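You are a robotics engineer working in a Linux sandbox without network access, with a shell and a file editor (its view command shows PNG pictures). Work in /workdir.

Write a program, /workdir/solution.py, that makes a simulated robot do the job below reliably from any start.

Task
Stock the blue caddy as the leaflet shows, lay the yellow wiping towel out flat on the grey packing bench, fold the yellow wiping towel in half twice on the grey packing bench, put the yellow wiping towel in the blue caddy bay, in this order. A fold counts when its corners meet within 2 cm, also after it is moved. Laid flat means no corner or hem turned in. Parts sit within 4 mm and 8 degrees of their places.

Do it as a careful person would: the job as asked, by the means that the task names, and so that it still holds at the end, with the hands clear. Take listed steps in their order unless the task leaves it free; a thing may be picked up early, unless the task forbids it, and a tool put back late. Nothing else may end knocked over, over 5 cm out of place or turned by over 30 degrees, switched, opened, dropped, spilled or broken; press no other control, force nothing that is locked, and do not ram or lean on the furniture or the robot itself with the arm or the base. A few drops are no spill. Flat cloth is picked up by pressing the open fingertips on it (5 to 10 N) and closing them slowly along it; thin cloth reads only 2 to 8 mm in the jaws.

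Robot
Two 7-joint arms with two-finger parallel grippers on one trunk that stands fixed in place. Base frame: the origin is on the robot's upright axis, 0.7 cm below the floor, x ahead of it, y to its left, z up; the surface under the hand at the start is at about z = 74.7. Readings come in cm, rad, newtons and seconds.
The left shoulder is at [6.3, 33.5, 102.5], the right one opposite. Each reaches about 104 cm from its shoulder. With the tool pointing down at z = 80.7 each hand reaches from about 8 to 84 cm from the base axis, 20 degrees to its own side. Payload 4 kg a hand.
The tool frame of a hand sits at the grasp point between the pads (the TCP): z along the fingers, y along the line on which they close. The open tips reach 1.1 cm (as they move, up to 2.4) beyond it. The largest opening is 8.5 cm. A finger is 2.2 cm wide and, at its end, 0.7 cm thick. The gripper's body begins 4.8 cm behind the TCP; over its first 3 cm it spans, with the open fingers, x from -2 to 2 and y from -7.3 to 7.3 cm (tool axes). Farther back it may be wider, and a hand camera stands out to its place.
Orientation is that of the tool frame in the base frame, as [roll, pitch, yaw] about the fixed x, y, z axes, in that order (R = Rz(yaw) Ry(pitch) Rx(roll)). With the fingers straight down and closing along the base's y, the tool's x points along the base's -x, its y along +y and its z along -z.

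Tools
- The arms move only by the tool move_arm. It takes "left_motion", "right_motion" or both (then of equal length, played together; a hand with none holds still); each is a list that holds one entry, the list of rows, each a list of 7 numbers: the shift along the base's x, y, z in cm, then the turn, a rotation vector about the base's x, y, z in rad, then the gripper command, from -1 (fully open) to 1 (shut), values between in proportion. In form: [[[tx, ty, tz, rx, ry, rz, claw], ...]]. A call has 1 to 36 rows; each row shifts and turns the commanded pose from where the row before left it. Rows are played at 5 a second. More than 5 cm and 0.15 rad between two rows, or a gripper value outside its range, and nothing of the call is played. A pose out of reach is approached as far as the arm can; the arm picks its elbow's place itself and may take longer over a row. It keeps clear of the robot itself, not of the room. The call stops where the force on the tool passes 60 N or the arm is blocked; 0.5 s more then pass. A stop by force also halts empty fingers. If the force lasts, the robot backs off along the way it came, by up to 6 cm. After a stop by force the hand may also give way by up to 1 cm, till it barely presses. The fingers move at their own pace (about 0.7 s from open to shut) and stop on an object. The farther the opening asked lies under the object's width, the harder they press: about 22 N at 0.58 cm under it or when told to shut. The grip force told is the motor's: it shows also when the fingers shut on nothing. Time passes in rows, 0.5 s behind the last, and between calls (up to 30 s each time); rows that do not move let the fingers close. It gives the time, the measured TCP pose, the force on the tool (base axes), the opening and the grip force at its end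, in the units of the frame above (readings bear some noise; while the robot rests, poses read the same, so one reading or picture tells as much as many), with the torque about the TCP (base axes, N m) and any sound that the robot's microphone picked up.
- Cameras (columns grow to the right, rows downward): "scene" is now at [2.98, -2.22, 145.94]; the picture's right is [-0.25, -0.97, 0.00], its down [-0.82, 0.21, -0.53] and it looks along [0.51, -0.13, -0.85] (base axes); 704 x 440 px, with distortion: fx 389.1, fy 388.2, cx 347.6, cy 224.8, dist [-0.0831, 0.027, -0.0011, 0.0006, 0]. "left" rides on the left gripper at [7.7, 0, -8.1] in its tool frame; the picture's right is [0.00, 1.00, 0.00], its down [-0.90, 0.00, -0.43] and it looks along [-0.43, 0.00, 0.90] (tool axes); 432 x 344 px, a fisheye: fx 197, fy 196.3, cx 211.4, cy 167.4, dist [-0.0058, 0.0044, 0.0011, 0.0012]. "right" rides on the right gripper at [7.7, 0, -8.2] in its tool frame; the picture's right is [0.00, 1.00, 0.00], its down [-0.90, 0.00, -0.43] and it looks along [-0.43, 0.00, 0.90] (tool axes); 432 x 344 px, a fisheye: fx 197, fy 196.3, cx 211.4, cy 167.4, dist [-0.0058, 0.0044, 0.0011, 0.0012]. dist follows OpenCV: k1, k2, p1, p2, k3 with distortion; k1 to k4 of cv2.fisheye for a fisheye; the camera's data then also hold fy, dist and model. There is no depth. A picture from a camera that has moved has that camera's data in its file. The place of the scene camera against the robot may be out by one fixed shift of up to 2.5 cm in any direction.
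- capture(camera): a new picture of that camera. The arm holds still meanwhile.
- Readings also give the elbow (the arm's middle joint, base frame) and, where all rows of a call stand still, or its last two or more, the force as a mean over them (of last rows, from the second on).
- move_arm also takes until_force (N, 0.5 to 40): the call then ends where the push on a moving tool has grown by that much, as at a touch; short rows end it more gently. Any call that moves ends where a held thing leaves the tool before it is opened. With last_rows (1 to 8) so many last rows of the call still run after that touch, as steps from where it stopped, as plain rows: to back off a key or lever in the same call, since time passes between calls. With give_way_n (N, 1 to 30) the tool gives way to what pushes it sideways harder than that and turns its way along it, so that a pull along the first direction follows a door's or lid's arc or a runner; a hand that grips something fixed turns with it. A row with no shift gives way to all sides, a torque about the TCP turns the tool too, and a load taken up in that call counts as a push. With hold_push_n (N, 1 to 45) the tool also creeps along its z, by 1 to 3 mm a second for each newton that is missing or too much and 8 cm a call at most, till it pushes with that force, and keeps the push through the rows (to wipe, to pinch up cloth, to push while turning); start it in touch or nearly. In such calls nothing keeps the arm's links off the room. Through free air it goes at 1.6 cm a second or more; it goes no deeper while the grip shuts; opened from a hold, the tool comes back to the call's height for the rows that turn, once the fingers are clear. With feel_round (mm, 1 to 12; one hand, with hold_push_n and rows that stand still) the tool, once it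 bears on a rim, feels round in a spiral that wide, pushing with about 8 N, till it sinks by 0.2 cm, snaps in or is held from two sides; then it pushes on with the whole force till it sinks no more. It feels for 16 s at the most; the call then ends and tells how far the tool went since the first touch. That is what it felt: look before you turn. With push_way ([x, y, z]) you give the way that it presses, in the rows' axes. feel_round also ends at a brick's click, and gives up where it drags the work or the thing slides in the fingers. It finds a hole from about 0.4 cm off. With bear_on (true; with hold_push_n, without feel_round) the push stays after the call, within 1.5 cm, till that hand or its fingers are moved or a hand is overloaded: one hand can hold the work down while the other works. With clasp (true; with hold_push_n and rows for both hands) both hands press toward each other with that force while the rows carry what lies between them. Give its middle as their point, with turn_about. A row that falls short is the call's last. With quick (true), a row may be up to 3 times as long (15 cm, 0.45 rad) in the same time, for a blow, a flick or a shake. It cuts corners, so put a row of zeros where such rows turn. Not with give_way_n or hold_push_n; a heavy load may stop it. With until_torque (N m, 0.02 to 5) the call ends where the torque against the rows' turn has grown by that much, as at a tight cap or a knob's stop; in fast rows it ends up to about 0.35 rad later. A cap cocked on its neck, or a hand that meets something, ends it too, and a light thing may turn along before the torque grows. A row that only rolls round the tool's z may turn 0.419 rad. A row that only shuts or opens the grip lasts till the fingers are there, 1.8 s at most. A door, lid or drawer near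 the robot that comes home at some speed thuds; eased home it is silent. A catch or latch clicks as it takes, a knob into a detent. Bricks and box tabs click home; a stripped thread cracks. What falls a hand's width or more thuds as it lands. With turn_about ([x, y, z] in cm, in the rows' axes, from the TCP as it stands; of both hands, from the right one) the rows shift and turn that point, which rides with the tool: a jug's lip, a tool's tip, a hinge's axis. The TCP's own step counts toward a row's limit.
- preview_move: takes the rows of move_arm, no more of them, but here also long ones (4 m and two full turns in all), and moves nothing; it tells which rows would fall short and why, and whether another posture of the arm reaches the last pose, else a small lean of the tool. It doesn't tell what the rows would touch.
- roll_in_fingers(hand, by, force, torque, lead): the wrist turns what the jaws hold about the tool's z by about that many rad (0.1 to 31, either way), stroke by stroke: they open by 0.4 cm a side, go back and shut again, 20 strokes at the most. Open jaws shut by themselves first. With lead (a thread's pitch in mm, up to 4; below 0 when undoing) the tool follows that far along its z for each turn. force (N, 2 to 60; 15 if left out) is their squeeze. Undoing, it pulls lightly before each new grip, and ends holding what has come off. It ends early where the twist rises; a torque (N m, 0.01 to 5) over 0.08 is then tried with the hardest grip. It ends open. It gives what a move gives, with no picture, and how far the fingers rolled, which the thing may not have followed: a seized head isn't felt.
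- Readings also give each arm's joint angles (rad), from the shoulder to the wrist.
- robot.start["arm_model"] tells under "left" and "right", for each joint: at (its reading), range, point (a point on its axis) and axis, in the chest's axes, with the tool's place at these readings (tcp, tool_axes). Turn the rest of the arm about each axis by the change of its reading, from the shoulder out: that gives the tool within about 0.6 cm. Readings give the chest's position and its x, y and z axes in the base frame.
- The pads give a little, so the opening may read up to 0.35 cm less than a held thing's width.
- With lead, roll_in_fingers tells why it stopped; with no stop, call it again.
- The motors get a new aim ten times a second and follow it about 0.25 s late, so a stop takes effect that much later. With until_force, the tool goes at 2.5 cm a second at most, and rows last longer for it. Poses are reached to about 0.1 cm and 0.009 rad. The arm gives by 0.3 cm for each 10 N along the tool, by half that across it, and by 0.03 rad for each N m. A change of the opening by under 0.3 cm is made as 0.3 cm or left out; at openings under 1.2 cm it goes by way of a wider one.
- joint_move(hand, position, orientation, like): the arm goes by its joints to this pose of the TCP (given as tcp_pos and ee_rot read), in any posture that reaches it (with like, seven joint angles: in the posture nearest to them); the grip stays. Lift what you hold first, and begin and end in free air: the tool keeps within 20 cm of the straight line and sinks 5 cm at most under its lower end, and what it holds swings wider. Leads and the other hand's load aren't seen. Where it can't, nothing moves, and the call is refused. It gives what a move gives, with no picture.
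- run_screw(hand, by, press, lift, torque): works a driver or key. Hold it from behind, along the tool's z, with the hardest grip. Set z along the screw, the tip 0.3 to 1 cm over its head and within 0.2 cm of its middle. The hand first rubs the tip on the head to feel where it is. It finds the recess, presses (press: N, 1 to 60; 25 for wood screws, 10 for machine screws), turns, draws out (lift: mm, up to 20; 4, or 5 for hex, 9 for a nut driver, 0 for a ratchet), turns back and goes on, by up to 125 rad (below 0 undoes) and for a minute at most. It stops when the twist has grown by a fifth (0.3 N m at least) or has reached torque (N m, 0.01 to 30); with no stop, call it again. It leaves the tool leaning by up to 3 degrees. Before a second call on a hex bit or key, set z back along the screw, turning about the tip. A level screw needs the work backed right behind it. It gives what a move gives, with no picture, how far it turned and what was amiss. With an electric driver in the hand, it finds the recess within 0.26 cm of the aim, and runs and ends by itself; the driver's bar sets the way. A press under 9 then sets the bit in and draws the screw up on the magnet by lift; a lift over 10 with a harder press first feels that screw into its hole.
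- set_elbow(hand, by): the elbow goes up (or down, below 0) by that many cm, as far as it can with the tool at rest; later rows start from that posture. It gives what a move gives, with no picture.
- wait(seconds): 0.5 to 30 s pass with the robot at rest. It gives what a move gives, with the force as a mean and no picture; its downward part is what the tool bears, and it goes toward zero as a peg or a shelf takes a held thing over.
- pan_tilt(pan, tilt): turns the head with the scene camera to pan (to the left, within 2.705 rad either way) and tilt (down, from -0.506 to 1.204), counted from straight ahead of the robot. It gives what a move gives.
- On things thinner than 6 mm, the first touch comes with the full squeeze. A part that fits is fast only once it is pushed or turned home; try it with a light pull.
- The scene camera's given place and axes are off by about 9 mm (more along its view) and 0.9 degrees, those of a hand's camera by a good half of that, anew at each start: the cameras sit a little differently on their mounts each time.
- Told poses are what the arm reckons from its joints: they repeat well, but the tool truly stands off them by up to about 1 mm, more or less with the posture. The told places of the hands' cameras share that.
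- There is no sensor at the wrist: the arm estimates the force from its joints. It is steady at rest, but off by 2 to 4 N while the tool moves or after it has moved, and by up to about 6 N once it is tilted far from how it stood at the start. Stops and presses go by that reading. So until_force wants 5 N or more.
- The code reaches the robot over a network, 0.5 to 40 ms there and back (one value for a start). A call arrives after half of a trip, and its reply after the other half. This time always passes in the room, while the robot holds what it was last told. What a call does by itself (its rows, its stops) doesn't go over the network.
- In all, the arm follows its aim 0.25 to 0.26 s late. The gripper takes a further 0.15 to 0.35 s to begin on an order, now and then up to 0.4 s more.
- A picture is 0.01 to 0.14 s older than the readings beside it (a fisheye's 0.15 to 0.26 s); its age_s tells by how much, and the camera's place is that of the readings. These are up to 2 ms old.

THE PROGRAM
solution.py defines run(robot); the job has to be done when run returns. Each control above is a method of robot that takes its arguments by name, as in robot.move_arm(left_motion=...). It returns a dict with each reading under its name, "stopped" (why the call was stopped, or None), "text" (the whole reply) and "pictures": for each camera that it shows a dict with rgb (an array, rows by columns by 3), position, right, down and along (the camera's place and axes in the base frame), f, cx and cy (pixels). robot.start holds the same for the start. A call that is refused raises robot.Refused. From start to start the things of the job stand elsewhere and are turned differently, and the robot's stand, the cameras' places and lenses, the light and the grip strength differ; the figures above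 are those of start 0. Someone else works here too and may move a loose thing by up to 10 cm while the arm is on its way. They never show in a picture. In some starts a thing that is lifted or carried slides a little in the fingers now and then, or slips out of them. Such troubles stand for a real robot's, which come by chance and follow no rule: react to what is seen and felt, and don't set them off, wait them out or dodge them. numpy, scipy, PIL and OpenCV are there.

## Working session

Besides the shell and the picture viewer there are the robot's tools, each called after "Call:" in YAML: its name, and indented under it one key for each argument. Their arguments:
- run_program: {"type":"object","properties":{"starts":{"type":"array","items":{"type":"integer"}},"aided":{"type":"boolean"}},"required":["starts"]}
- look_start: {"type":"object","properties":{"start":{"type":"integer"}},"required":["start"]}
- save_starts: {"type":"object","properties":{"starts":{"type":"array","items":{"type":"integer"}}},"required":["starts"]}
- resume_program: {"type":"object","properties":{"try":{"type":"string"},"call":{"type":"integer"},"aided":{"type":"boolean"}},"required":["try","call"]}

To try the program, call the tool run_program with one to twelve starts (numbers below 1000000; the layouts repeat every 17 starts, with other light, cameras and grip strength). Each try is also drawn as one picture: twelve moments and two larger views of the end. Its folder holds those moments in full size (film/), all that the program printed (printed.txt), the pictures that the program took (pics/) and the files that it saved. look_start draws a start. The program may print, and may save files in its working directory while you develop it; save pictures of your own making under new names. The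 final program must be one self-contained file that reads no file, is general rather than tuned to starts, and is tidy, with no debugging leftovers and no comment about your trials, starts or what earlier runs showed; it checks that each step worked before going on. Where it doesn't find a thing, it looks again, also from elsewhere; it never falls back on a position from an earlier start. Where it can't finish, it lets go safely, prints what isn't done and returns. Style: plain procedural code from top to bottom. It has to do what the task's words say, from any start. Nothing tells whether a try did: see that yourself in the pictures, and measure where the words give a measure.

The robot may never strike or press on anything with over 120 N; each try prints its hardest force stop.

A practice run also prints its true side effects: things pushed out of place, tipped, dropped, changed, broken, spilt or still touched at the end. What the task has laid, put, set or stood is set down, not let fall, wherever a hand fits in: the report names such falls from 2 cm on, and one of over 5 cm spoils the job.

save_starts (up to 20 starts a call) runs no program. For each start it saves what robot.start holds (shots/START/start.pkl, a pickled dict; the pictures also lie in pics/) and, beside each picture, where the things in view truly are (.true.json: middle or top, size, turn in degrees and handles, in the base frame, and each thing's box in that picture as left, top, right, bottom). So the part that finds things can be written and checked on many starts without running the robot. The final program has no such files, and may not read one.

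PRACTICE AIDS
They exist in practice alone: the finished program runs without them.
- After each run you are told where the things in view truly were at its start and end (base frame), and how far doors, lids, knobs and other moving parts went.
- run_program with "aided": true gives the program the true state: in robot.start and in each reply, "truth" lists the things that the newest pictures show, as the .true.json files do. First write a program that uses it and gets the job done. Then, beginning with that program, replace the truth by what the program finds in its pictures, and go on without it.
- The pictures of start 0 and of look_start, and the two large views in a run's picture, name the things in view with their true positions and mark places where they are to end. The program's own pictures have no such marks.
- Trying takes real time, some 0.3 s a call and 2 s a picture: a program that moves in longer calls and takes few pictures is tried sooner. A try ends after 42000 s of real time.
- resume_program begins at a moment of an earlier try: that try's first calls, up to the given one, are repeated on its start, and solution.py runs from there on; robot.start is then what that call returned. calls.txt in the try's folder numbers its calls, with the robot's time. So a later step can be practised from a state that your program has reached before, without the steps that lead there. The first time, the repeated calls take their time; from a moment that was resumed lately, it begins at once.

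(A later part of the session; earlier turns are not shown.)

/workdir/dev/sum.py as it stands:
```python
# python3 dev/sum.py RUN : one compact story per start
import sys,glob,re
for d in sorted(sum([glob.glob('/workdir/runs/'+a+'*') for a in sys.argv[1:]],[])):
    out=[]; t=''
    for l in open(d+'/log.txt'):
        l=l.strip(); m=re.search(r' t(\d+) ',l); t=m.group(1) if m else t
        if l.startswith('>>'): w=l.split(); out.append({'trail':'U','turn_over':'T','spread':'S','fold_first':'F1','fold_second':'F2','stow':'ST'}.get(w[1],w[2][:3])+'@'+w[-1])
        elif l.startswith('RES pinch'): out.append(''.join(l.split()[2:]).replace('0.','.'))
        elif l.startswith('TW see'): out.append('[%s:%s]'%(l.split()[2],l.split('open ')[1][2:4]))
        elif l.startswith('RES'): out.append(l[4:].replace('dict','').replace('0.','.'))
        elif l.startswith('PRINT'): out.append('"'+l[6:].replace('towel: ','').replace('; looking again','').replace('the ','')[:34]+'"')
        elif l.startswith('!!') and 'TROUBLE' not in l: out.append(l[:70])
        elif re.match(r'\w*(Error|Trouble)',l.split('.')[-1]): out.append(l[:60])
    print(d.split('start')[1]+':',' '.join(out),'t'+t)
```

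Call:
run_program:
  starts: [35,42,95,46,49,27,22,20,23,28,32,98]
  aided: true

```text
start 35: the program ran to its end; ended at 508 s after 202 calls; force stops 0; side effects: none; picture: runs/054_start35/film.png
truly, at the start (base frame, cm): soda wash bottle middle [85.7, 31.0, 80.5], turned -1.0 degrees; top-up water bottle middle [69.7, 30.8, 82.0], turned -95.0 degrees; terminal grease tub middle [78.9, 34.8, 77.4], turned -80.0 degrees; bulb hydrometer middle [61.7, 31.5, 82.4], turned -95.0 degrees; spare fuse tube middle [41.2, 39.7, 78.1], turned 42.0 degrees; plus post adapter middle [53.7, 32.2, 77.6], turned -95.0 degrees; minus post adapter middle [69.3, 38.4, 77.6], turned 116.0 degrees; terminal brush middle [38.5, 31.1, 79.0], turned 28.0 degrees; yellow wiping towel middle [55.1, -11.8, 76.6], its own corners [[53.1, -15.4, 75.0], [45.1, -9.7, 75.0], [52.3, -3.0, 77.0], [63.1, -24.4, 75.0]], 30% lying open; grey packing bench top [73.1, -24.5, 74.7], turned -95.0 degrees; blue caddy bay top [51.3, 14.6, 75.2], turned -95.0 degrees; supplies stand middle [58.0, 35.6, 75.7], turned -95.0 degrees; blue call-out caddy middle [56.7, 14.2, 76.5], turned -95.0 degrees; blue work t-shirt middle [53.0, -44.2, 78.8], its own corners (two of the hem, then the upper outer ends) [[58.5, -31.1, 74.9], [54.8, -44.4, 74.9], [46.1, -35.0, 75.0], [61.4, -37.9, 74.8]], the middle of its top edge [50.9, -58.0, 75.6], 13% lying open
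truly, at the end (base frame, cm): soda wash bottle middle [85.7, 31.0, 80.5], turned -1.0 degrees; top-up water bottle middle [69.7, 30.8, 82.0], turned -95.0 degrees; terminal grease tub middle [78.9, 34.8, 77.4], turned -80.0 degrees; bulb hydrometer middle [61.7, 31.5, 82.4], turned -95.0 degrees; spare fuse tube middle [41.2, 39.7, 78.1], turned 42.0 degrees; plus post adapter middle [53.7, 32.2, 77.6], turned -95.0 degrees; minus post adapter middle [69.3, 38.4, 77.6], turned 116.0 degrees; terminal brush middle [38.5, 31.1, 79.0], turned 28.0 degrees; yellow wiping towel middle [51.9, 14.5, 76.5], its own corners [[59.2, 6.6, 76.1], [57.8, 4.5, 77.2], [60.5, 8.5, 77.3], [58.2, 5.5, 75.5]], 25% lying open; grey packing bench top [73.1, -24.5, 74.7], turned -95.0 degrees; blue caddy bay top [51.3, 14.6, 75.2], turned -95.0 degrees; blue work t-shirt middle [53.0, -43.6, 78.6], its own corners (two of the hem, then the upper outer ends) [[58.2, -26.8, 76.3], [54.9, -44.2, 74.9], [46.0, -35.0, 74.9], [61.4, -37.9, 74.8]], the middle of its top edge [50.9, -58.0, 75.6], 14% lying open; supplies stand middle [58.0, 35.6, 75.7], turned -95.0 degrees; blue call-out caddy middle [56.7, 14.2, 76.5], turned -95.0 degrees

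start 42: the program ran to its end; ended at 585 s after 230 calls; force stops 0; side effects: none; picture: runs/054_start42/film.png
truly, at the start (base frame, cm): soda wash bottle middle [53.9, 48.1, 79.5], turned -86.0 degrees; top-up water bottle middle [54.4, 40.5, 80.5], turned -86.0 degrees; terminal grease tub middle [71.0, 45.3, 75.9], turned 164.0 degrees; bulb hydrometer middle [45.9, 46.3, 80.9], turned -62.0 degrees; spare fuse tube middle [45.7, 52.5, 76.6], turned -132.0 degrees; plus post adapter middle [25.9, 35.0, 75.6], turned -1.0 degrees; minus post adapter middle [62.7, 45.2, 75.6], turned -85.0 degrees; terminal brush middle [24.4, 46.8, 77.5], turned 51.0 degrees; yellow wiping towel middle [46.2, -3.8, 75.1], its own corners [[44.8, -7.7, 73.5], [36.1, -3.2, 73.5], [42.2, 4.6, 75.5], [56.0, -15.0, 73.5]], 30% lying open; grey packing bench top [65.9, -13.7, 73.2], turned -86.0 degrees; blue caddy bay top [38.6, 21.8, 73.7], turned -86.0 degrees; blue call-out caddy middle [44.1, 22.1, 75.0], turned -86.0 degrees; supplies stand middle [42.2, 43.6, 74.2], turned -86.0 degrees; blue work t-shirt middle [48.9, -36.1, 77.3], its own corners (two of the hem, then the upper outer ends) [[52.4, -22.3, 73.4], [50.7, -36.1, 73.3], [40.7, -28.1, 73.5], [56.3, -28.7, 73.3]], the middle of its top edge [49.0, -50.1, 74.1], 13% lying open
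truly, at the end (base frame, cm): soda wash bottle middle [53.9, 48.1, 79.5], turned -86.0 degrees; top-up water bottle middle [54.4, 40.5, 80.5], turned -86.0 degrees; terminal grease tub middle [71.0, 45.3, 75.9], turned 164.0 degrees; bulb hydrometer middle [45.9, 46.3, 80.9], turned -62.0 degrees; spare fuse tube middle [45.7, 52.5, 76.6], turned -132.0 degrees; plus post adapter middle [25.9, 35.0, 75.6], turned -1.0 degrees; minus post adapter middle [62.7, 45.2, 75.6], turned -85.0 degrees; terminal brush middle [24.4, 46.8, 77.5], turned 51.0 degrees; yellow wiping towel middle [38.4, 21.7, 74.9], its own corners [[46.0, 13.6, 74.6], [45.9, 12.6, 75.2], [46.2, 14.6, 75.9], [45.7, 14.3, 74.0]], 25% lying open; grey packing bench top [65.9, -13.7, 73.2], turned -86.0 degrees; blue caddy bay top [38.6, 21.8, 73.7], turned -86.0 degrees; blue work t-shirt middle [48.9, -36.1, 77.3], its own corners (two of the hem, then the upper outer ends) [[50.8, -22.3, 73.5], [50.7, -36.1, 73.3], [40.7, -28.1, 73.5], [56.3, -28.7, 73.3]], the middle of its top edge [49.0, -50.1, 74.1], 13% lying open; supplies stand middle [42.2, 43.6, 74.2], turned -86.0 degrees; blue call-out caddy middle [44.1, 22.1, 75.0], turned -86.0 degrees

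start 95: the program ran to its end; ended at 562 s after 213 calls; force stops 0; side effects: work tee was pushed out of place; wiping towel is still touched; picture: runs/054_start95/film.png
truly, at the start (base frame, cm): soda wash bottle middle [76.3, 36.5, 79.7], turned 17.0 degrees; top-up water bottle middle [94.6, 39.1, 80.2], turned 15.0 degrees; terminal grease tub middle [70.2, 45.9, 76.6], turned -104.0 degrees; bulb hydrometer middle [68.5, 38.5, 81.1], turned -104.0 degrees; spare fuse tube middle [62.5, 47.8, 77.3], turned -104.0 degrees; plus post adapter middle [86.0, 26.8, 75.8], turned -28.0 degrees; minus post adapter middle [56.2, 53.9, 75.8], turned -24.0 degrees; terminal brush middle [46.7, 44.0, 77.7], turned -177.0 degrees; yellow wiping towel middle [55.3, -3.2, 75.3], its own corners [[52.7, -6.5, 73.7], [45.8, 0.3, 73.7], [53.9, 5.9, 75.7], [61.3, -16.9, 73.7]], 30% lying open; grey packing bench top [71.1, -18.5, 73.4], turned -104.0 degrees; blue caddy bay top [55.6, 23.4, 73.9], turned -104.0 degrees; supplies stand middle [65.5, 43.2, 74.4], turned -104.0 degrees; blue call-out caddy middle [60.9, 22.2, 75.2], turned -104.0 degrees; blue work t-shirt middle [48.3, -34.9, 77.5], its own corners (two of the hem, then the upper outer ends) [[55.7, -22.8, 73.6], [50.0, -35.4, 73.5], [42.9, -24.8, 73.7], [57.5, -30.0, 73.5]], the middle of its top edge [44.2, -48.3, 74.3], 13% lying open
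truly, at the end (base frame, cm): top-up water bottle middle [94.6, 39.1, 80.2], turned 15.0 degrees; terminal grease tub middle [70.2, 45.9, 76.6], turned -104.0 degrees; bulb hydrometer middle [68.5, 38.5, 81.1], turned -104.0 degrees; spare fuse tube middle [62.5, 47.8, 77.3], turned -104.0 degrees; plus post adapter middle [86.0, 26.8, 75.8], turned -28.0 degrees; minus post adapter middle [56.2, 53.9, 75.8], turned -24.0 degrees; terminal brush middle [46.7, 44.0, 77.7], turned -177.0 degrees; yellow wiping towel middle [54.0, 24.1, 75.2], its own corners [[55.5, 12.7, 76.0], [61.1, 16.0, 74.4], [57.1, 13.3, 74.2], [58.0, 15.0, 74.8]], 26% lying open; grey packing bench top [71.1, -18.5, 73.4], turned -104.0 degrees; blue caddy bay top [55.6, 23.4, 73.9], turned -104.0 degrees; blue call-out caddy middle [60.9, 22.2, 75.2], turned -104.0 degrees; supplies stand middle [65.5, 43.2, 74.4], turned -104.0 degrees; blue work t-shirt middle [57.4, -27.9, 75.6], its own corners (two of the hem, then the upper outer ends) [[77.9, -13.7, 78.4], [56.5, -26.8, 73.6], [42.1, -24.0, 73.6], [61.8, -30.9, 73.5]], the middle of its top edge [45.0, -47.7, 74.4], 26% lying open; folded blue t-shirt middle [63.1, -70.3, 76.4], turned -102.0 degrees
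CRASH RuntimeError('dev limit')

start 46: the program ran to its end; ended at 515 s after 201 calls; force stops 0; side effects: none; picture: runs/054_start46/film.png
truly, at the start (base frame, cm): soda wash bottle middle [43.7, 60.8, 80.7], turned 48.0 degrees; top-up water bottle middle [53.3, 54.8, 81.7], turned -78.0 degrees; terminal grease tub middle [71.3, 58.2, 77.1], turned 114.0 degrees; bulb hydrometer middle [35.6, 59.2, 82.1], turned -9.0 degrees; spare fuse tube middle [61.3, 64.2, 77.8], turned 97.0 degrees; plus post adapter middle [37.6, 51.5, 77.3], turned -78.0 degrees; minus post adapter middle [24.8, 45.1, 76.8], turned -7.0 degrees; terminal brush middle [22.9, 56.1, 78.7], turned 116.0 degrees; yellow wiping towel middle [51.5, 9.8, 76.3], its own corners [[50.6, 5.7, 74.7], [41.3, 8.9, 74.7], [46.3, 17.5, 76.7], [62.7, 0.0, 74.7]], 30% lying open; grey packing bench top [72.4, 2.8, 74.4], turned -78.0 degrees; blue caddy bay top [40.3, 34.0, 74.9], turned -78.0 degrees; supplies stand middle [40.8, 56.1, 75.4], turned -78.0 degrees; blue call-out caddy middle [45.7, 35.1, 76.2], turned -78.0 degrees; blue work t-shirt middle [58.7, -21.9, 78.5], its own corners (two of the hem, then the upper outer ends) [[60.3, -7.7, 74.6], [60.5, -21.5, 74.6], [49.5, -15.0, 74.7], [65.0, -13.5, 74.5]], the middle of its top edge [60.8, -35.7, 75.3], 13% lying open
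truly, at the end (base frame, cm): soda wash bottle middle [43.7, 60.8, 80.7], turned 48.0 degrees; top-up water bottle middle [53.3, 54.8, 81.7], turned -78.0 degrees; terminal grease tub middle [71.3, 58.2, 77.1], turned 114.0 degrees; bulb hydrometer middle [35.6, 59.2, 82.1], turned -9.0 degrees; spare fuse tube middle [61.3, 64.2, 77.8], turned 97.0 degrees; plus post adapter middle [37.6, 51.5, 77.3], turned -78.0 degrees; minus post adapter middle [24.8, 45.1, 76.8], turned -7.0 degrees; terminal brush middle [22.9, 56.1, 78.7], turned 116.0 degrees; yellow wiping towel middle [39.8, 33.8, 76.1], its own corners [[49.1, 27.1, 75.8], [49.2, 27.0, 76.6], [49.1, 29.6, 76.8], [47.8, 26.7, 75.2]], 25% lying open; grey packing bench top [72.4, 2.8, 74.4], turned -78.0 degrees; blue caddy bay top [40.3, 34.0, 74.9], turned -78.0 degrees; supplies stand middle [40.8, 56.1, 75.4], turned -78.0 degrees; blue call-out caddy middle [45.7, 35.1, 76.2], turned -78.0 degrees; blue work t-shirt middle [58.7, -21.8, 78.5], its own corners (two of the hem, then the upper outer ends) [[59.2, -7.7, 74.7], [60.5, -21.5, 74.6], [49.5, -15.0, 74.6], [65.0, -13.5, 74.5]], the middle of its top edge [60.8, -35.7, 75.3], 13% lying open

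start 49: the program ran to its end; ended at 343 s after 133 calls; force stops 0; side effects: wiping towel is still touched; picture: runs/054_start49/film.png
truly, at the start (base frame, cm): soda wash bottle middle [85.2, 36.8, 79.5], turned -5.0 degrees; top-up water bottle middle [67.6, 31.8, 81.0], turned -98.0 degrees; terminal grease tub middle [60.7, 40.4, 76.9], turned -98.0 degrees; bulb hydrometer middle [59.7, 32.8, 81.4], turned -98.0 degrees; spare fuse tube middle [42.2, 47.7, 77.1], turned 99.0 degrees; plus post adapter middle [80.2, 39.4, 76.1], turned 145.0 degrees; minus post adapter middle [38.2, 40.3, 76.1], turned 12.0 degrees; terminal brush middle [37.7, 33.4, 78.0], turned -98.0 degrees; yellow wiping towel middle [50.9, -10.1, 75.6], its own corners [[48.7, -13.6, 74.0], [41.0, -7.5, 74.0], [48.6, -1.1, 76.0], [58.2, -23.0, 74.0]], 30% lying open; grey packing bench top [68.2, -23.6, 73.7], turned -98.0 degrees; blue caddy bay top [48.5, 16.5, 74.2], turned -98.0 degrees; supplies stand middle [56.2, 37.1, 74.7], turned -98.0 degrees; blue call-out caddy middle [53.9, 15.8, 75.5], turned -98.0 degrees; blue work t-shirt middle [47.2, -42.3, 77.8], its own corners (two of the hem, then the upper outer ends) [[53.3, -29.5, 73.9], [49.0, -42.6, 73.9], [40.7, -32.8, 74.0], [55.9, -36.5, 73.8]], the middle of its top edge [44.5, -56.0, 74.6], 13% lying open
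truly, at the end (base frame, cm): soda wash bottle middle [85.2, 36.8, 79.5], turned -5.0 degrees; top-up water bottle middle [67.6, 31.8, 81.0], turned -98.0 degrees; terminal grease tub middle [60.7, 40.4, 76.9], turned -98.0 degrees; bulb hydrometer middle [59.7, 32.8, 81.4], turned -98.0 degrees; spare fuse tube middle [42.2, 47.7, 77.1], turned 99.0 degrees; plus post adapter middle [80.2, 39.4, 76.1], turned 145.0 degrees; minus post adapter middle [38.2, 40.3, 76.1], turned 12.0 degrees; terminal brush middle [37.7, 33.4, 78.0], turned -98.0 degrees; yellow wiping towel middle [50.6, 0.4, 81.8], its own corners [[66.5, -1.3, 74.4], [33.6, 3.1, 76.5], [34.3, 0.1, 74.0], [67.0, -3.8, 74.8]], 15% lying open; grey packing bench top [68.2, -23.6, 73.7], turned -98.0 degrees; blue caddy bay top [48.5, 16.5, 74.2], turned -98.0 degrees; blue call-out caddy middle [53.9, 15.8, 75.5], turned -98.0 degrees; supplies stand middle [56.2, 37.1, 74.7], turned -98.0 degrees; call-out leaflet middle [104.0, 18.1, 87.0], turned -98.0 degrees
CRASH Trouble('a pose was out of reach')

start 27: the program ran to its end; ended at 545 s after 200 calls; force stops 0; side effects: none; picture: runs/054_start27/film.png
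truly, at the start (base frame, cm): soda wash bottle middle [44.5, 72.1, 81.1], turned 62.0 degrees; top-up water bottle middle [55.6, 86.9, 81.6], turned 60.0 degrees; terminal grease tub middle [33.5, 74.6, 78.1], turned -59.0 degrees; bulb hydrometer middle [37.5, 68.1, 82.6], turned -59.0 degrees; spare fuse tube middle [26.7, 70.4, 78.7], turned -59.0 degrees; plus post adapter middle [58.2, 72.2, 77.3], turned 17.0 degrees; minus post adapter middle [18.0, 70.3, 77.3], turned 21.0 degrees; terminal brush middle [18.3, 56.6, 79.2], turned -132.0 degrees; yellow wiping towel middle [57.7, 29.2, 76.8], its own corners [[58.3, 25.1, 75.2], [48.5, 25.0, 75.2], [50.3, 34.7, 77.1], [71.6, 23.8, 75.2]], 30% lying open; grey packing bench top [79.8, 29.6, 74.9], turned -59.0 degrees; blue caddy bay top [39.1, 48.3, 75.4], turned -59.0 degrees; blue call-out caddy middle [43.7, 51.2, 76.7], turned -59.0 degrees; supplies stand middle [32.1, 69.2, 75.8], turned -59.0 degrees; blue work t-shirt middle [75.2, 1.9, 79.0], its own corners (two of the hem, then the upper outer ends) [[71.9, 15.7, 75.1], [76.8, 2.8, 75.0], [64.2, 5.2, 75.2], [78.3, 11.9, 75.0]], the middle of its top edge [81.7, -10.5, 75.8], 13% lying open
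truly, at the end (base frame, cm): soda wash bottle middle [44.5, 72.1, 81.1], turned 62.0 degrees; top-up water bottle middle [55.6, 86.9, 81.6], turned 60.0 degrees; terminal grease tub middle [33.5, 74.6, 78.1], turned -59.0 degrees; bulb hydrometer middle [37.5, 68.1, 82.6], turned -59.0 degrees; spare fuse tube middle [26.7, 70.4, 78.7], turned -59.0 degrees; plus post adapter middle [58.2, 72.2, 77.3], turned 17.0 degrees; minus post adapter middle [18.0, 70.3, 77.3], turned 21.0 degrees; terminal brush middle [18.3, 56.6, 79.2], turned -132.0 degrees; yellow wiping towel middle [39.9, 47.4, 76.7], its own corners [[50.0, 45.7, 77.5], [50.8, 45.6, 76.3], [49.0, 42.2, 77.6], [50.9, 44.4, 75.8]], 26% lying open; grey packing bench top [79.8, 29.6, 74.9], turned -59.0 degrees; blue caddy bay top [39.1, 48.3, 75.4], turned -59.0 degrees; supplies stand middle [32.1, 69.2, 75.8], turned -59.0 degrees; blue call-out caddy middle [43.7, 51.2, 76.7], turned -59.0 degrees

start 22: the program ran to its end; ended at 526 s after 202 calls; force stops 0; side effects: none; picture: runs/054_start22/film.png
truly, at the start (base frame, cm): soda wash bottle middle [75.1, 48.1, 79.0], turned -31.0 degrees; top-up water bottle middle [63.2, 50.7, 80.5], turned -77.0 degrees; terminal grease tub middle [53.7, 56.3, 76.4], turned -77.0 degrees; bulb hydrometer middle [70.4, 63.5, 80.4], turned 100.0 degrees; spare fuse tube middle [34.7, 43.6, 76.6], turned -173.0 degrees; plus post adapter middle [47.6, 47.1, 76.1], turned -77.0 degrees; minus post adapter middle [38.1, 52.7, 76.1], turned -77.0 degrees; terminal brush middle [32.7, 51.7, 77.5], turned -46.0 degrees; yellow wiping towel middle [62.3, 5.6, 75.1], its own corners [[61.5, 1.5, 73.5], [52.2, 4.5, 73.5], [57.0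, 13.2, 75.5], [73.8, -3.9, 73.5]], 30% lying open; grey packing bench top [83.3, -1.0, 73.2], turned -77.0 degrees; blue caddy bay top [50.6, 29.6, 73.7], turned -77.0 degrees; supplies stand middle [50.6, 51.7, 74.2], turned -77.0 degrees; blue call-out caddy middle [55.9, 30.8, 75.0], turned -77.0 degrees
truly, at the end (base frame, cm): soda wash bottle middle [75.1, 48.1, 79.0], turned -31.0 degrees; top-up water bottle middle [63.2, 50.7, 80.5], turned -77.0 degrees; terminal grease tub middle [53.7, 56.3, 76.4], turned -77.0 degrees; bulb hydrometer middle [70.4, 63.5, 80.4], turned 100.0 degrees; spare fuse tube middle [34.7, 43.6, 76.6], turned -173.0 degrees; plus post adapter middle [47.6, 47.1, 76.1], turned -77.0 degrees; minus post adapter middle [38.1, 52.7, 76.1], turned -77.0 degrees; terminal brush middle [32.7, 51.7, 77.5], turned -46.0 degrees; yellow wiping towel middle [51.1, 30.1, 75.2], its own corners [[61.8, 24.8, 77.1], [58.3, 24.1, 74.0], [59.1, 24.2, 75.4], [58.9, 22.3, 75.7]], 25% lying open; grey packing bench top [83.3, -1.0, 73.2], turned -77.0 degrees; blue caddy bay top [50.6, 29.6, 73.7], turned -77.0 degrees; supplies stand middle [50.6, 51.7, 74.2], turned -77.0 degrees; blue call-out caddy middle [55.9, 30.8, 75.0], turned -77.0 degrees; blue work t-shirt middle [70.2, -25.9, 77.3], its own corners (two of the hem, then the upper outer ends) [[69.6, -12.1, 73.7], [72.0, -25.5, 73.4], [60.7, -19.2, 73.3], [76.3, -17.3, 73.3]], the middle of its top edge [72.5, -39.6, 74.1], 13% lying open

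start 20: the program ran to its end; ended at 712 s after 255 calls; force stops 0; side effects: none; picture: runs/054_start20/film.png
truly, at the start (base frame, cm): soda wash bottle middle [68.0, 30.7, 80.4], turned -103.0 degrees; top-up water bottle middle [66.4, 23.3, 81.4], turned -103.0 degrees; terminal grease tub middle [60.2, 32.5, 77.3], turned -103.0 degrees; bulb hydrometer middle [84.1, 19.1, 81.3], turned -19.0 degrees; spare fuse tube middle [52.4, 34.3, 78.0], turned -103.0 degrees; plus post adapter middle [38.4, 35.1, 76.5], turned 122.0 degrees; minus post adapter middle [66.2, 36.5, 76.5], turned -153.0 degrees; terminal brush middle [43.0, 28.6, 78.9], turned -103.0 degrees; yellow wiping towel middle [46.0, -16.9, 76.0], its own corners [[43.5, -20.2, 74.4], [36.4, -13.5, 74.4], [44.5, -7.8, 76.3], [52.2, -30.4, 74.4]], 30% lying open; grey packing bench top [62.1, -31.9, 74.1], turned -103.0 degrees; blue caddy bay top [45.9, 9.8, 74.6], turned -103.0 degrees; supplies stand middle [55.5, 29.7, 75.1], turned -103.0 degrees; blue call-out caddy middle [51.3, 8.6, 75.9], turned -103.0 degrees; blue work t-shirt middle [39.5, -48.7, 78.2], its own corners (two of the hem, then the upper outer ends) [[46.7, -36.4, 74.3], [41.2, -49.1, 74.2], [33.9, -38.6, 74.4], [48.7, -43.6, 74.2]], the middle of its top edge [35.6, -62.1, 75.0], 13% lying open
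truly, at the end (base frame, cm): top-up water bottle middle [66.4, 23.3, 81.4], turned -103.0 degrees; terminal grease tub middle [60.2, 32.5, 77.3], turned -103.0 degrees; spare fuse tube middle [52.4, 34.3, 78.0], turned -103.0 degrees; plus post adapter middle [38.4, 35.1, 76.5], turned 122.0 degrees; terminal brush middle [43.0, 28.6, 78.9], turned -103.0 degrees; yellow wiping towel middle [55.9, -24.1, 75.4], its own corners [[64.7, -17.0, 74.9], [65.0, -16.2, 76.0], [63.2, -16.5, 74.4], [61.9, -16.2, 75.3]], 27% lying open; grey packing bench top [62.1, -31.9, 74.1], turned -103.0 degrees; blue caddy bay top [45.9, 9.8, 74.6], turned -103.0 degrees; blue work t-shirt middle [38.6, -48.1, 77.8], its own corners (two of the hem, then the upper outer ends) [[44.5, -35.4, 74.3], [41.1, -49.2, 74.3], [33.8, -38.6, 74.3], [48.7, -43.6, 74.2]], the middle of its top edge [35.6, -62.1, 75.0], 13% lying open; blue call-out caddy middle [51.3, 8.6, 75.9], turned -103.0 degrees
towel: the towel cannot be reached there; looking again
CRASH RuntimeError('dev limit')

start 23: the program ran to its end; ended at 573 s after 229 calls; force stops 0; side effects: none; picture: runs/054_start23/film.png
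truly, at the start (base frame, cm): soda wash bottle middle [54.9, 60.2, 80.0], turned -82.0 degrees; top-up water bottle middle [56.0, 52.7, 81.0], turned -82.0 degrees; terminal grease tub middle [73.5, 63.9, 76.5], turned -81.0 degrees; bulb hydrometer middle [47.4, 60.3, 81.5], turned -15.0 degrees; spare fuse tube middle [69.9, 46.6, 77.1], turned -4.0 degrees; plus post adapter middle [40.1, 50.4, 76.7], turned -82.0 degrees; minus post adapter middle [25.4, 52.8, 76.2], turned 109.0 degrees; terminal brush middle [26.8, 45.8, 78.1], turned 154.0 degrees; yellow wiping towel middle [51.2, 7.9, 75.7], its own corners [[50.0, 3.8, 74.1], [41.0, 7.7, 74.1], [46.6, 15.9, 76.0], [61.8, -2.6, 74.1]], 30% lying open; grey packing bench top [71.6, -0.5, 73.8], turned -82.0 degrees; blue caddy bay top [41.7, 32.8, 74.3], turned -82.0 degrees; supplies stand middle [43.5, 54.7, 74.7], turned -82.0 degrees; blue call-out caddy middle [47.0, 33.5, 75.6], turned -82.0 degrees; blue work t-shirt middle [56.3, -24.2, 77.9], its own corners (two of the hem, then the upper outer ends) [[58.8, -10.2, 74.0], [58.1, -24.0, 73.9], [47.6, -16.8, 74.1], [63.1, -16.2, 73.9]], the middle of its top edge [57.4, -38.1, 74.7], 13% lying open
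truly, at the end (base frame, cm): soda wash bottle middle [54.9, 60.2, 80.0], turned -82.0 degrees; top-up water bottle middle [56.0, 52.7, 81.0], turned -82.0 degrees; terminal grease tub middle [73.5, 63.9, 76.5], turned -81.0 degrees; bulb hydrometer middle [47.4, 60.3, 81.5], turned -15.0 degrees; spare fuse tube middle [69.9, 46.6, 77.1], turned -4.0 degrees; plus post adapter middle [40.1, 50.4, 76.7], turned -82.0 degrees; minus post adapter middle [25.4, 52.8, 76.2], turned 109.0 degrees; terminal brush middle [26.8, 45.8, 78.1], turned 154.0 degrees; yellow wiping towel middle [41.2, 32.5, 75.5], its own corners [[49.5, 25.5, 74.6], [50.1, 25.5, 75.3], [49.8, 24.7, 76.0], [49.0, 26.5, 77.2]], 26% lying open; grey packing bench top [71.6, -0.5, 73.8], turned -82.0 degrees; blue caddy bay top [41.7, 32.8, 74.3], turned -82.0 degrees; supplies stand middle [43.5, 54.7, 74.7], turned -82.0 degrees; blue call-out caddy middle [47.0, 33.5, 75.6], turned -82.0 degrees; blue work t-shirt middle [56.3, -24.2, 77.9], its own corners (two of the hem, then the upper outer ends) [[57.7, -10.1, 74.0], [58.1, -24.0, 73.9], [47.6, -16.8, 74.1], [63.1, -16.2, 73.9]], the middle of its top edge [57.4, -38.1, 74.7], 13% lying open

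start 28: the program ran to its end; ended at 418 s after 162 calls; force stops 0; side effects: none; picture: runs/054_start28/film.png
truly, at the start (base frame, cm): soda wash bottle middle [65.2, 55.4, 79.0], turned 165.0 degrees; top-up water bottle middle [75.6, 47.4, 80.0], turned -157.0 degrees; terminal grease tub middle [49.4, 51.3, 76.5], turned -78.0 degrees; bulb hydrometer middle [50.9, 43.8, 81.0], turned -78.0 degrees; spare fuse tube middle [41.5, 49.6, 77.1], turned -78.0 degrees; plus post adapter middle [33.6, 48.1, 76.2], turned -24.0 degrees; minus post adapter middle [29.5, 52.3, 75.7], turned -100.0 degrees; terminal brush middle [35.2, 40.6, 78.1], turned -78.0 degrees; yellow wiping towel middle [55.6, 0.5, 75.2], its own corners [[54.6, -3.5, 73.6], [45.4, -0.2, 73.6], [50.5, 8.3, 75.5], [66.7, -9.4, 73.6]], 30% lying open; grey packing bench top [76.3, -6.8, 73.3], turned -79.0 degrees; blue caddy bay top [44.8, 24.9, 73.8], turned -79.0 degrees; supplies stand middle [46.2, 46.7, 74.2], turned -78.0 degrees; blue call-out caddy middle [50.2, 26.0, 75.1], turned -79.0 degrees
truly, at the end (base frame, cm): soda wash bottle middle [65.2, 55.4, 79.0], turned 165.0 degrees; top-up water bottle middle [75.6, 47.4, 80.0], turned -157.0 degrees; terminal grease tub middle [49.4, 51.3, 76.5], turned -78.0 degrees; bulb hydrometer middle [50.9, 43.8, 81.0], turned -78.0 degrees; spare fuse tube middle [41.5, 49.6, 77.1], turned -78.0 degrees; plus post adapter middle [33.6, 48.1, 76.2], turned -24.0 degrees; minus post adapter middle [29.5, 52.3, 75.7], turned -100.0 degrees; terminal brush middle [35.2, 40.6, 78.1], turned -78.0 degrees; yellow wiping towel middle [54.0, -2.6, 73.9], its own corners [[69.9, 7.0, 73.6], [68.4, 7.8, 74.1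], [35.9, -0.6, 74.7], [36.6, 2.2, 73.9]], 50% lying open; grey packing bench top [76.3, -6.8, 73.3], turned -79.0 degrees; blue caddy bay top [44.8, 24.9, 73.8], turned -79.0 degrees; blue work t-shirt middle [62.2, -31.2, 77.4], its own corners (two of the hem, then the upper outer ends) [[63.1, -17.2, 73.5], [64.1, -30.9, 73.4], [53.2, -24.2, 73.5], [68.7, -22.9, 73.4]], the middle of its top edge [64.1, -45.1, 74.2], 13% lying open; blue call-out caddy middle [50.2, 26.0, 75.1], turned -79.0 degrees
CRASH Trouble('a pose was out of reach')

start 32: the program ran to its end; ended at 509 s after 215 calls; force stops 0; side effects: none; picture: runs/054_start32/film.png
truly, at the start (base frame, cm): soda wash bottle middle [89.5, 31.2, 78.8], turned -5.0 degrees; top-up water bottle middle [71.9, 26.2, 80.3], turned -98.0 degrees; terminal grease tub middle [65.0, 34.8, 76.3], turned -98.0 degrees; bulb hydrometer middle [64.0, 27.2, 80.8], turned -98.0 degrees; spare fuse tube middle [46.5, 42.1, 76.4], turned 99.0 degrees; plus post adapter middle [84.5, 33.8, 75.5], turned 145.0 degrees; minus post adapter middle [42.5, 34.7, 75.5], turned 12.0 degrees; terminal brush middle [42.0, 27.8, 77.4], turned -98.0 degrees; yellow wiping towel middle [55.2, -15.7, 75.0], its own corners [[53.0, -19.2, 73.3], [45.3, -13.1, 73.3], [52.9, -6.7, 75.3], [62.5, -28.6, 73.3]], 30% lying open; grey packing bench top [72.5, -29.3, 73.1], turned -98.0 degrees; blue caddy bay top [52.7, 10.9, 73.6], turned -98.0 degrees; supplies stand middle [60.5, 31.5, 74.0], turned -98.0 degrees; blue call-out caddy middle [58.2, 10.2, 74.9], turned -98.0 degrees
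truly, at the end (base frame, cm): soda wash bottle middle [89.5, 31.2, 78.8], turned -5.0 degrees; top-up water bottle middle [71.9, 26.2, 80.3], turned -98.0 degrees; terminal grease tub middle [65.0, 34.8, 76.3], turned -98.0 degrees; bulb hydrometer middle [64.0, 27.2, 80.8], turned -98.0 degrees; spare fuse tube middle [46.5, 42.1, 76.4], turned 99.0 degrees; minus post adapter middle [42.5, 34.7, 75.5], turned 12.0 degrees; terminal brush middle [42.0, 27.8, 77.4], turned -98.0 degrees; yellow wiping towel middle [53.7, 11.3, 74.9], its own corners [[60.5, 3.4, 74.4], [61.6, 1.9, 74.9], [61.9, 3.8, 75.4], [59.8, 2.6, 73.9]], 26% lying open; grey packing bench top [72.5, -29.3, 73.1], turned -98.0 degrees; blue caddy bay top [52.7, 10.9, 73.6], turned -98.0 degrees; blue work t-shirt middle [51.4, -47.9, 77.1], its own corners (two of the hem, then the upper outer ends) [[57.8, -35.4, 73.2], [53.2, -48.2, 73.2], [45.0, -38.4, 73.2], [60.2, -42.1, 73.2]], the middle of its top edge [48.8, -61.6, 74.0], 13% lying open; supplies stand middle [60.5, 31.5, 74.0], turned -98.0 degrees; blue call-out caddy middle [58.2, 10.2, 74.9], turned -98.0 degrees
towel: the towel is no longer where it was; looking again

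start 98: the program ran to its end; ended at 680 s after 269 calls; force stops 0; side effects: none; picture: runs/054_start98/film.png
truly, at the start (base frame, cm): soda wash bottle middle [62.2, 61.9, 79.0], turned 15.0 degrees; top-up water bottle middle [72.7, 68.5, 80.0], turned 55.0 degrees; terminal grease tub middle [42.1, 69.1, 76.4], turned -78.0 degrees; bulb hydrometer middle [43.7, 61.6, 80.9], turned -78.0 degrees; spare fuse tube middle [34.3, 67.5, 77.1], turned -78.0 degrees; plus post adapter middle [21.5, 59.3, 75.6], turned 165.0 degrees; minus post adapter middle [21.2, 68.9, 75.6], turned -164.0 degrees; terminal brush middle [28.0, 58.4, 78.0], turned -78.0 degrees; yellow wiping towel middle [49.6, 18.2, 75.2], its own corners [[48.7, 14.2, 73.5], [39.4, 17.4, 73.5], [44.4, 25.9, 75.5], [60.8, 8.4, 73.5]], 30% lying open; grey packing bench top [70.4, 11.2, 73.2], turned -78.0 degrees; blue caddy bay top [38.5, 42.5, 73.7], turned -78.0 degrees; blue call-out caddy middle [43.8, 43.6, 75.0], turned -78.0 degrees; supplies stand middle [39.0, 64.6, 74.2], turned -78.0 degrees; blue work t-shirt middle [56.7, -13.4, 77.4], its own corners (two of the hem, then the upper outer ends) [[58.3, 0.7, 73.4], [58.5, -13.1, 73.4], [47.5, -6.6, 73.5], [63.0, -5.0, 73.3]], the middle of its top edge [58.7, -27.3, 74.1], 13% lying open
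truly, at the end (base frame, cm): soda wash bottle middle [62.2, 61.9, 79.0], turned 15.0 degrees; top-up water bottle middle [72.7, 68.5, 80.0], turned 55.0 degrees; terminal grease tub middle [42.1, 69.1, 76.4], turned -78.0 degrees; bulb hydrometer middle [43.7, 61.6, 80.9], turned -78.0 degrees; spare fuse tube middle [34.3, 67.5, 77.1], turned -78.0 degrees; plus post adapter middle [21.5, 59.3, 75.6], turned 165.0 degrees; minus post adapter middle [21.2, 68.9, 75.6], turned -164.0 degrees; terminal brush middle [28.0, 58.4, 78.0], turned -78.0 degrees; yellow wiping towel middle [38.2, 42.7, 75.0], its own corners [[48.2, 39.0, 74.9], [45.8, 36.2, 74.0], [47.3, 36.6, 74.3], [47.9, 35.1, 75.3]], 27% lying open; grey packing bench top [70.4, 11.2, 73.2], turned -78.0 degrees; blue caddy bay top [38.5, 42.5, 73.7], turned -78.0 degrees; supplies stand middle [39.0, 64.6, 74.2], turned -78.0 degrees; blue call-out caddy middle [43.8, 43.6, 75.0], turned -78.0 degrees; blue work t-shirt middle [56.8, -10.7, 76.4], its own corners (two of the hem, then the upper outer ends) [[66.7, 11.5, 74.5], [58.7, -12.4, 73.4], [47.2, -6.6, 73.4], [65.1, -4.4, 73.3]], the middle of its top edge [58.7, -27.3, 74.2], 18% lying open
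```

```bash
cd /workdir; python3 dev/sum.py 054
```

```text
20: (skew=11,wz=2.6,stip=1) [14:30] S@32 U@32 r.40 [17:52] !! NOTE 54 stopped in row 7 (left hand): the held thing left the tool; l.85 [20:48] l.64 [23:52] S@91 l.92r.52 [26:53] U@127 r.72 [29:33] !! NOTE 151 stopped in row 6 (left hand): the held thing left the tool l.75 [32:64] "towel cannot be reached there" [34:67] S@171 l.40r.44 [37:99] F1@199 l.40r.52 [40:50] f1 far (-1.3 .3) near (-1.1 -1.8) F2@221 l.81r.85 [43:27] f2 x(-1.3 1.6 1.7) y(.0 -.2 .7) z(.4 1.3 .9 2.0) GAP 3.1 ST@253 !! CRASH 4) ~~~~~^^^^^^^^^^^^^^^^^^^^^^^^^^^ File "solution.py", line  t712
22: (skew=15,wz=2.35,stip=1) [14:30] S@32 U@32 r.45 [17:52] l.69 [20:47] l.45 [23:56] S@90 l.45r.69 [26:96] F1@118 l.81r.39 [29:47] f1 far (1.1 1.9) near (.7 .8) F2@140 l.84r1.20 [32:26] f2 x(1.2 2.7 2.2) y(1.8 .7 3.6) z(.4 1.5 2.0 3.9) GAP 4.2 ST@171 l1.08 [39:25] st x(.1 1.9 .1) y(.8 .2 3.6) z(.9 2.3 2.6 4.0) GAP 3.8 t526
23: (skew=15,wz=2.35,stip=.85) [14:30] S@32 U@32 r.59 [17:41] l.53 [20:44] l.49 [23:68] S@90 l.49r.45 [26:98] S@118 l.45r.45 [29:98] F1@146 l.38r.38 [32:51] f1 far (.3 .6) near (.1 .8) F2@168 !! NOTE 177 stopped in row 6 (left hand): the held thing left the tool l1.19r1.23 [35:27] f2 x(.4 1.4 -.1) y(.6 .5 -.3) z(.4 1.0 1.7 3.0) GAP 1.7 ST@200 !! NOTE 207 stopped in row 2 (left hand): the held thing left the tool l1.08 [42:26] st x(.1 .8 -1.1) y(.6 .2 -.4) z(.9 1.6 2.3 3.5) GAP 2.0 t573
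27: (skew=11,wz=2.35,stip=1) [14:30] S@32 U@32 r.63 [17:53] l.57 [20:56] l.48 [23:98] S@90 l.48r.44 [26:99] F1@118 !! NOTE 128 stopped in row 5 (right hand): the held thing left the too l.71r.48 [29:53] f1 far (2.0 -3.0) near (2.3 1.5) F2@139 !! NOTE 148 stopped in row 6 (left hand): the held thing left the tool l1.45r.84 [32:27] f2 x(2.4 .4 2.3) y(-2.8 .3 -.7) z(.4 .4 .9 2.2) GAP 3.7 ST@171 !! NOTE 178 stopped in row 2 (left hand): the held thing left the tool l.76 [39:26] st x(.9 -1.1 -1.6) y(-2.8 .5 -.1) z(1.0 2.8 1.5 2.7) GAP 3.8 t545
28: (skew=15,wz=2.6,stip=.85) [14:30] S@32 U@32 r.41 [17:38] l1.09 [20:50] l.44 [23:72] S@90 l.44r.41 [26:96] S@118 l.59r.65 [29:98] F1@146 !! NOTE 156 stopped in row 6 (right hand): the held thing left the too l.41r.53 !! NOTE 162 left hand out of reach, approached as far as the arm can:  !! CRASH Traceback (most recent call last): File "solution.py", line 2 t418
32: (skew=15,wz=2.35,stip=.7) [14:30] S@32 U@32 "towel is no longer where it was" [17:30] S@43 U@43 r.39 [20:39] l.86 [23:54] l.82 [26:72] S@104 l.66r.47 [29:98] F1@132 l.62r.66 [32:50] f1 far (.1 .5) near (.2 .5) F2@154 l1.25r1.01 [35:28] f2 x(.2 1.7 .7) y(.4 1.3 1.1) z(.1 .7 1.1 1.8) GAP 2.2 ST@186 l1.13 [42:26] st x(-.9 .5 -1.5) y(.6 1.9 1.9) z(.7 1.2 1.7 2.2) GAP 2.4 t509
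35: (skew=15,wz=2.6,stip=.7) [14:30] S@32 U@32 r.72 [17:40] l.89 [20:47] l.43 [23:73] S@90 l.43r.43 [26:98] F1@118 l.48r.65 [29:50] f1 far (-.7 .9) near (-.3 -2.0) F2@140 l1.03r.96 [32:27] f2 x(-1.0 1.3 -2.5) y(1.0 -.3 1.7) z(.4 1.0 2.5 2.6) GAP 4.4 ST@171 l.84 [39:25] st x(-1.2 1.0 -3.2) y(.9 -.3 2.0) z(.9 1.5 2.6 2.7) GAP 4.8 t508
42: (skew=15,wz=2.6,stip=1) [14:30] S@32 U@32 r.40 [17:44] l.65 [20:44] l.40 [23:69] S@91 l.40r.43 [26:96] S@119 l.40r.43 [29:98] F1@147 l.65r.43 [32:49] f1 far (1.1 .2) near (1.7 -.6) F2@169 l.79r.89 [35:27] f2 x(1.1 1.4 .5) y(.2 .1 .5) z(.3 .9 1.6 2.6) GAP 1.4 ST@201 l.92 [42:25] st x(.7 1.7 -.3) y(.3 .1 .5) z(.8 1.4 2.0 2.7) GAP 2.0 t585
46: (skew=11,wz=2.35,stip=.7) [14:30] S@32 U@32 r.45 [17:38] l.85 [20:54] l.45 [23:72] S@90 l.68r.45 [26:98] F1@118 l.68r.47 [29:51] f1 far (-.0 1.4) near (.2 .4) F2@140 l1.05r1.20 [32:27] f2 x(.1 1.2 -.4) y(1.4 1.4 1.2) z(.3 .7 1.7 2.2) GAP 1.8 ST@172 l1.05 [39:25] st x(-.1 -.0 -2.6) y(1.4 1.4 1.9) z(.8 1.4 2.2 2.4) GAP 3.2 t514
49: (skew=11,wz=2.35,stip=.85) [14:30] S@32 U@32 r.45 [17:45] l.51 [20:45] l.51 [23:69] S@91 l.48r.48 [26:98] F1@119 l.64r.67 !! NOTE 133 left hand out of reach, approached as far as the arm can:  !! CRASH , line 1910, in dev_run f3(f2(f1(lay_out()))) ~~^^^^^^^^^^^ F t343
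95: (skew=11,wz=2.6,stip=.85) [14:30] S@32 U@32 r.72 [17:36] l.41 [20:51] l.41 [23:57] S@91 l.64r.43 [26:97] S@119 l.43r.41 [29:98] F1@147 l.49r.64 [32:48] f1 far (-1.3 .9) near (-1.3 -2.8) F2@169 l.75r.96 [35:24] f2 x(-1.4 -9.2 -6.2) y(.7 -.1 2.4) z(.4 1.1 2.7 3.5) GAP 9.2 ST@200 l.93 !! CRASH "solution.py", line 1964, in f try: r=g(*a,**k) ~^^^^^^^^ Fil t562
98: (skew=11,wz=2.6,stip=.7) [14:30] S@32 U@32 r.36 [17:44] l.84 [20:33] l.84 [23:55] S@98 l.84r.36 [26:73] U@128 r.40 [29:50] l.40 [32:59] l.44 [35:98] F1@186 l.40r.40 [38:51] f1 far (.4 1.1) near (.5 .4) F2@208 l.80r.80 [41:27] f2 x(.5 1.5 -.4) y(1.2 1.4 1.3) z(.3 .6 1.8 1.9) GAP 2.1 ST@239 l.84 [48:27] st x(-.1 1.5 -2.2) y(1.6 1.8 2.9) z(.8 1.1 2.1 1.7) GAP 3.9 t680
```

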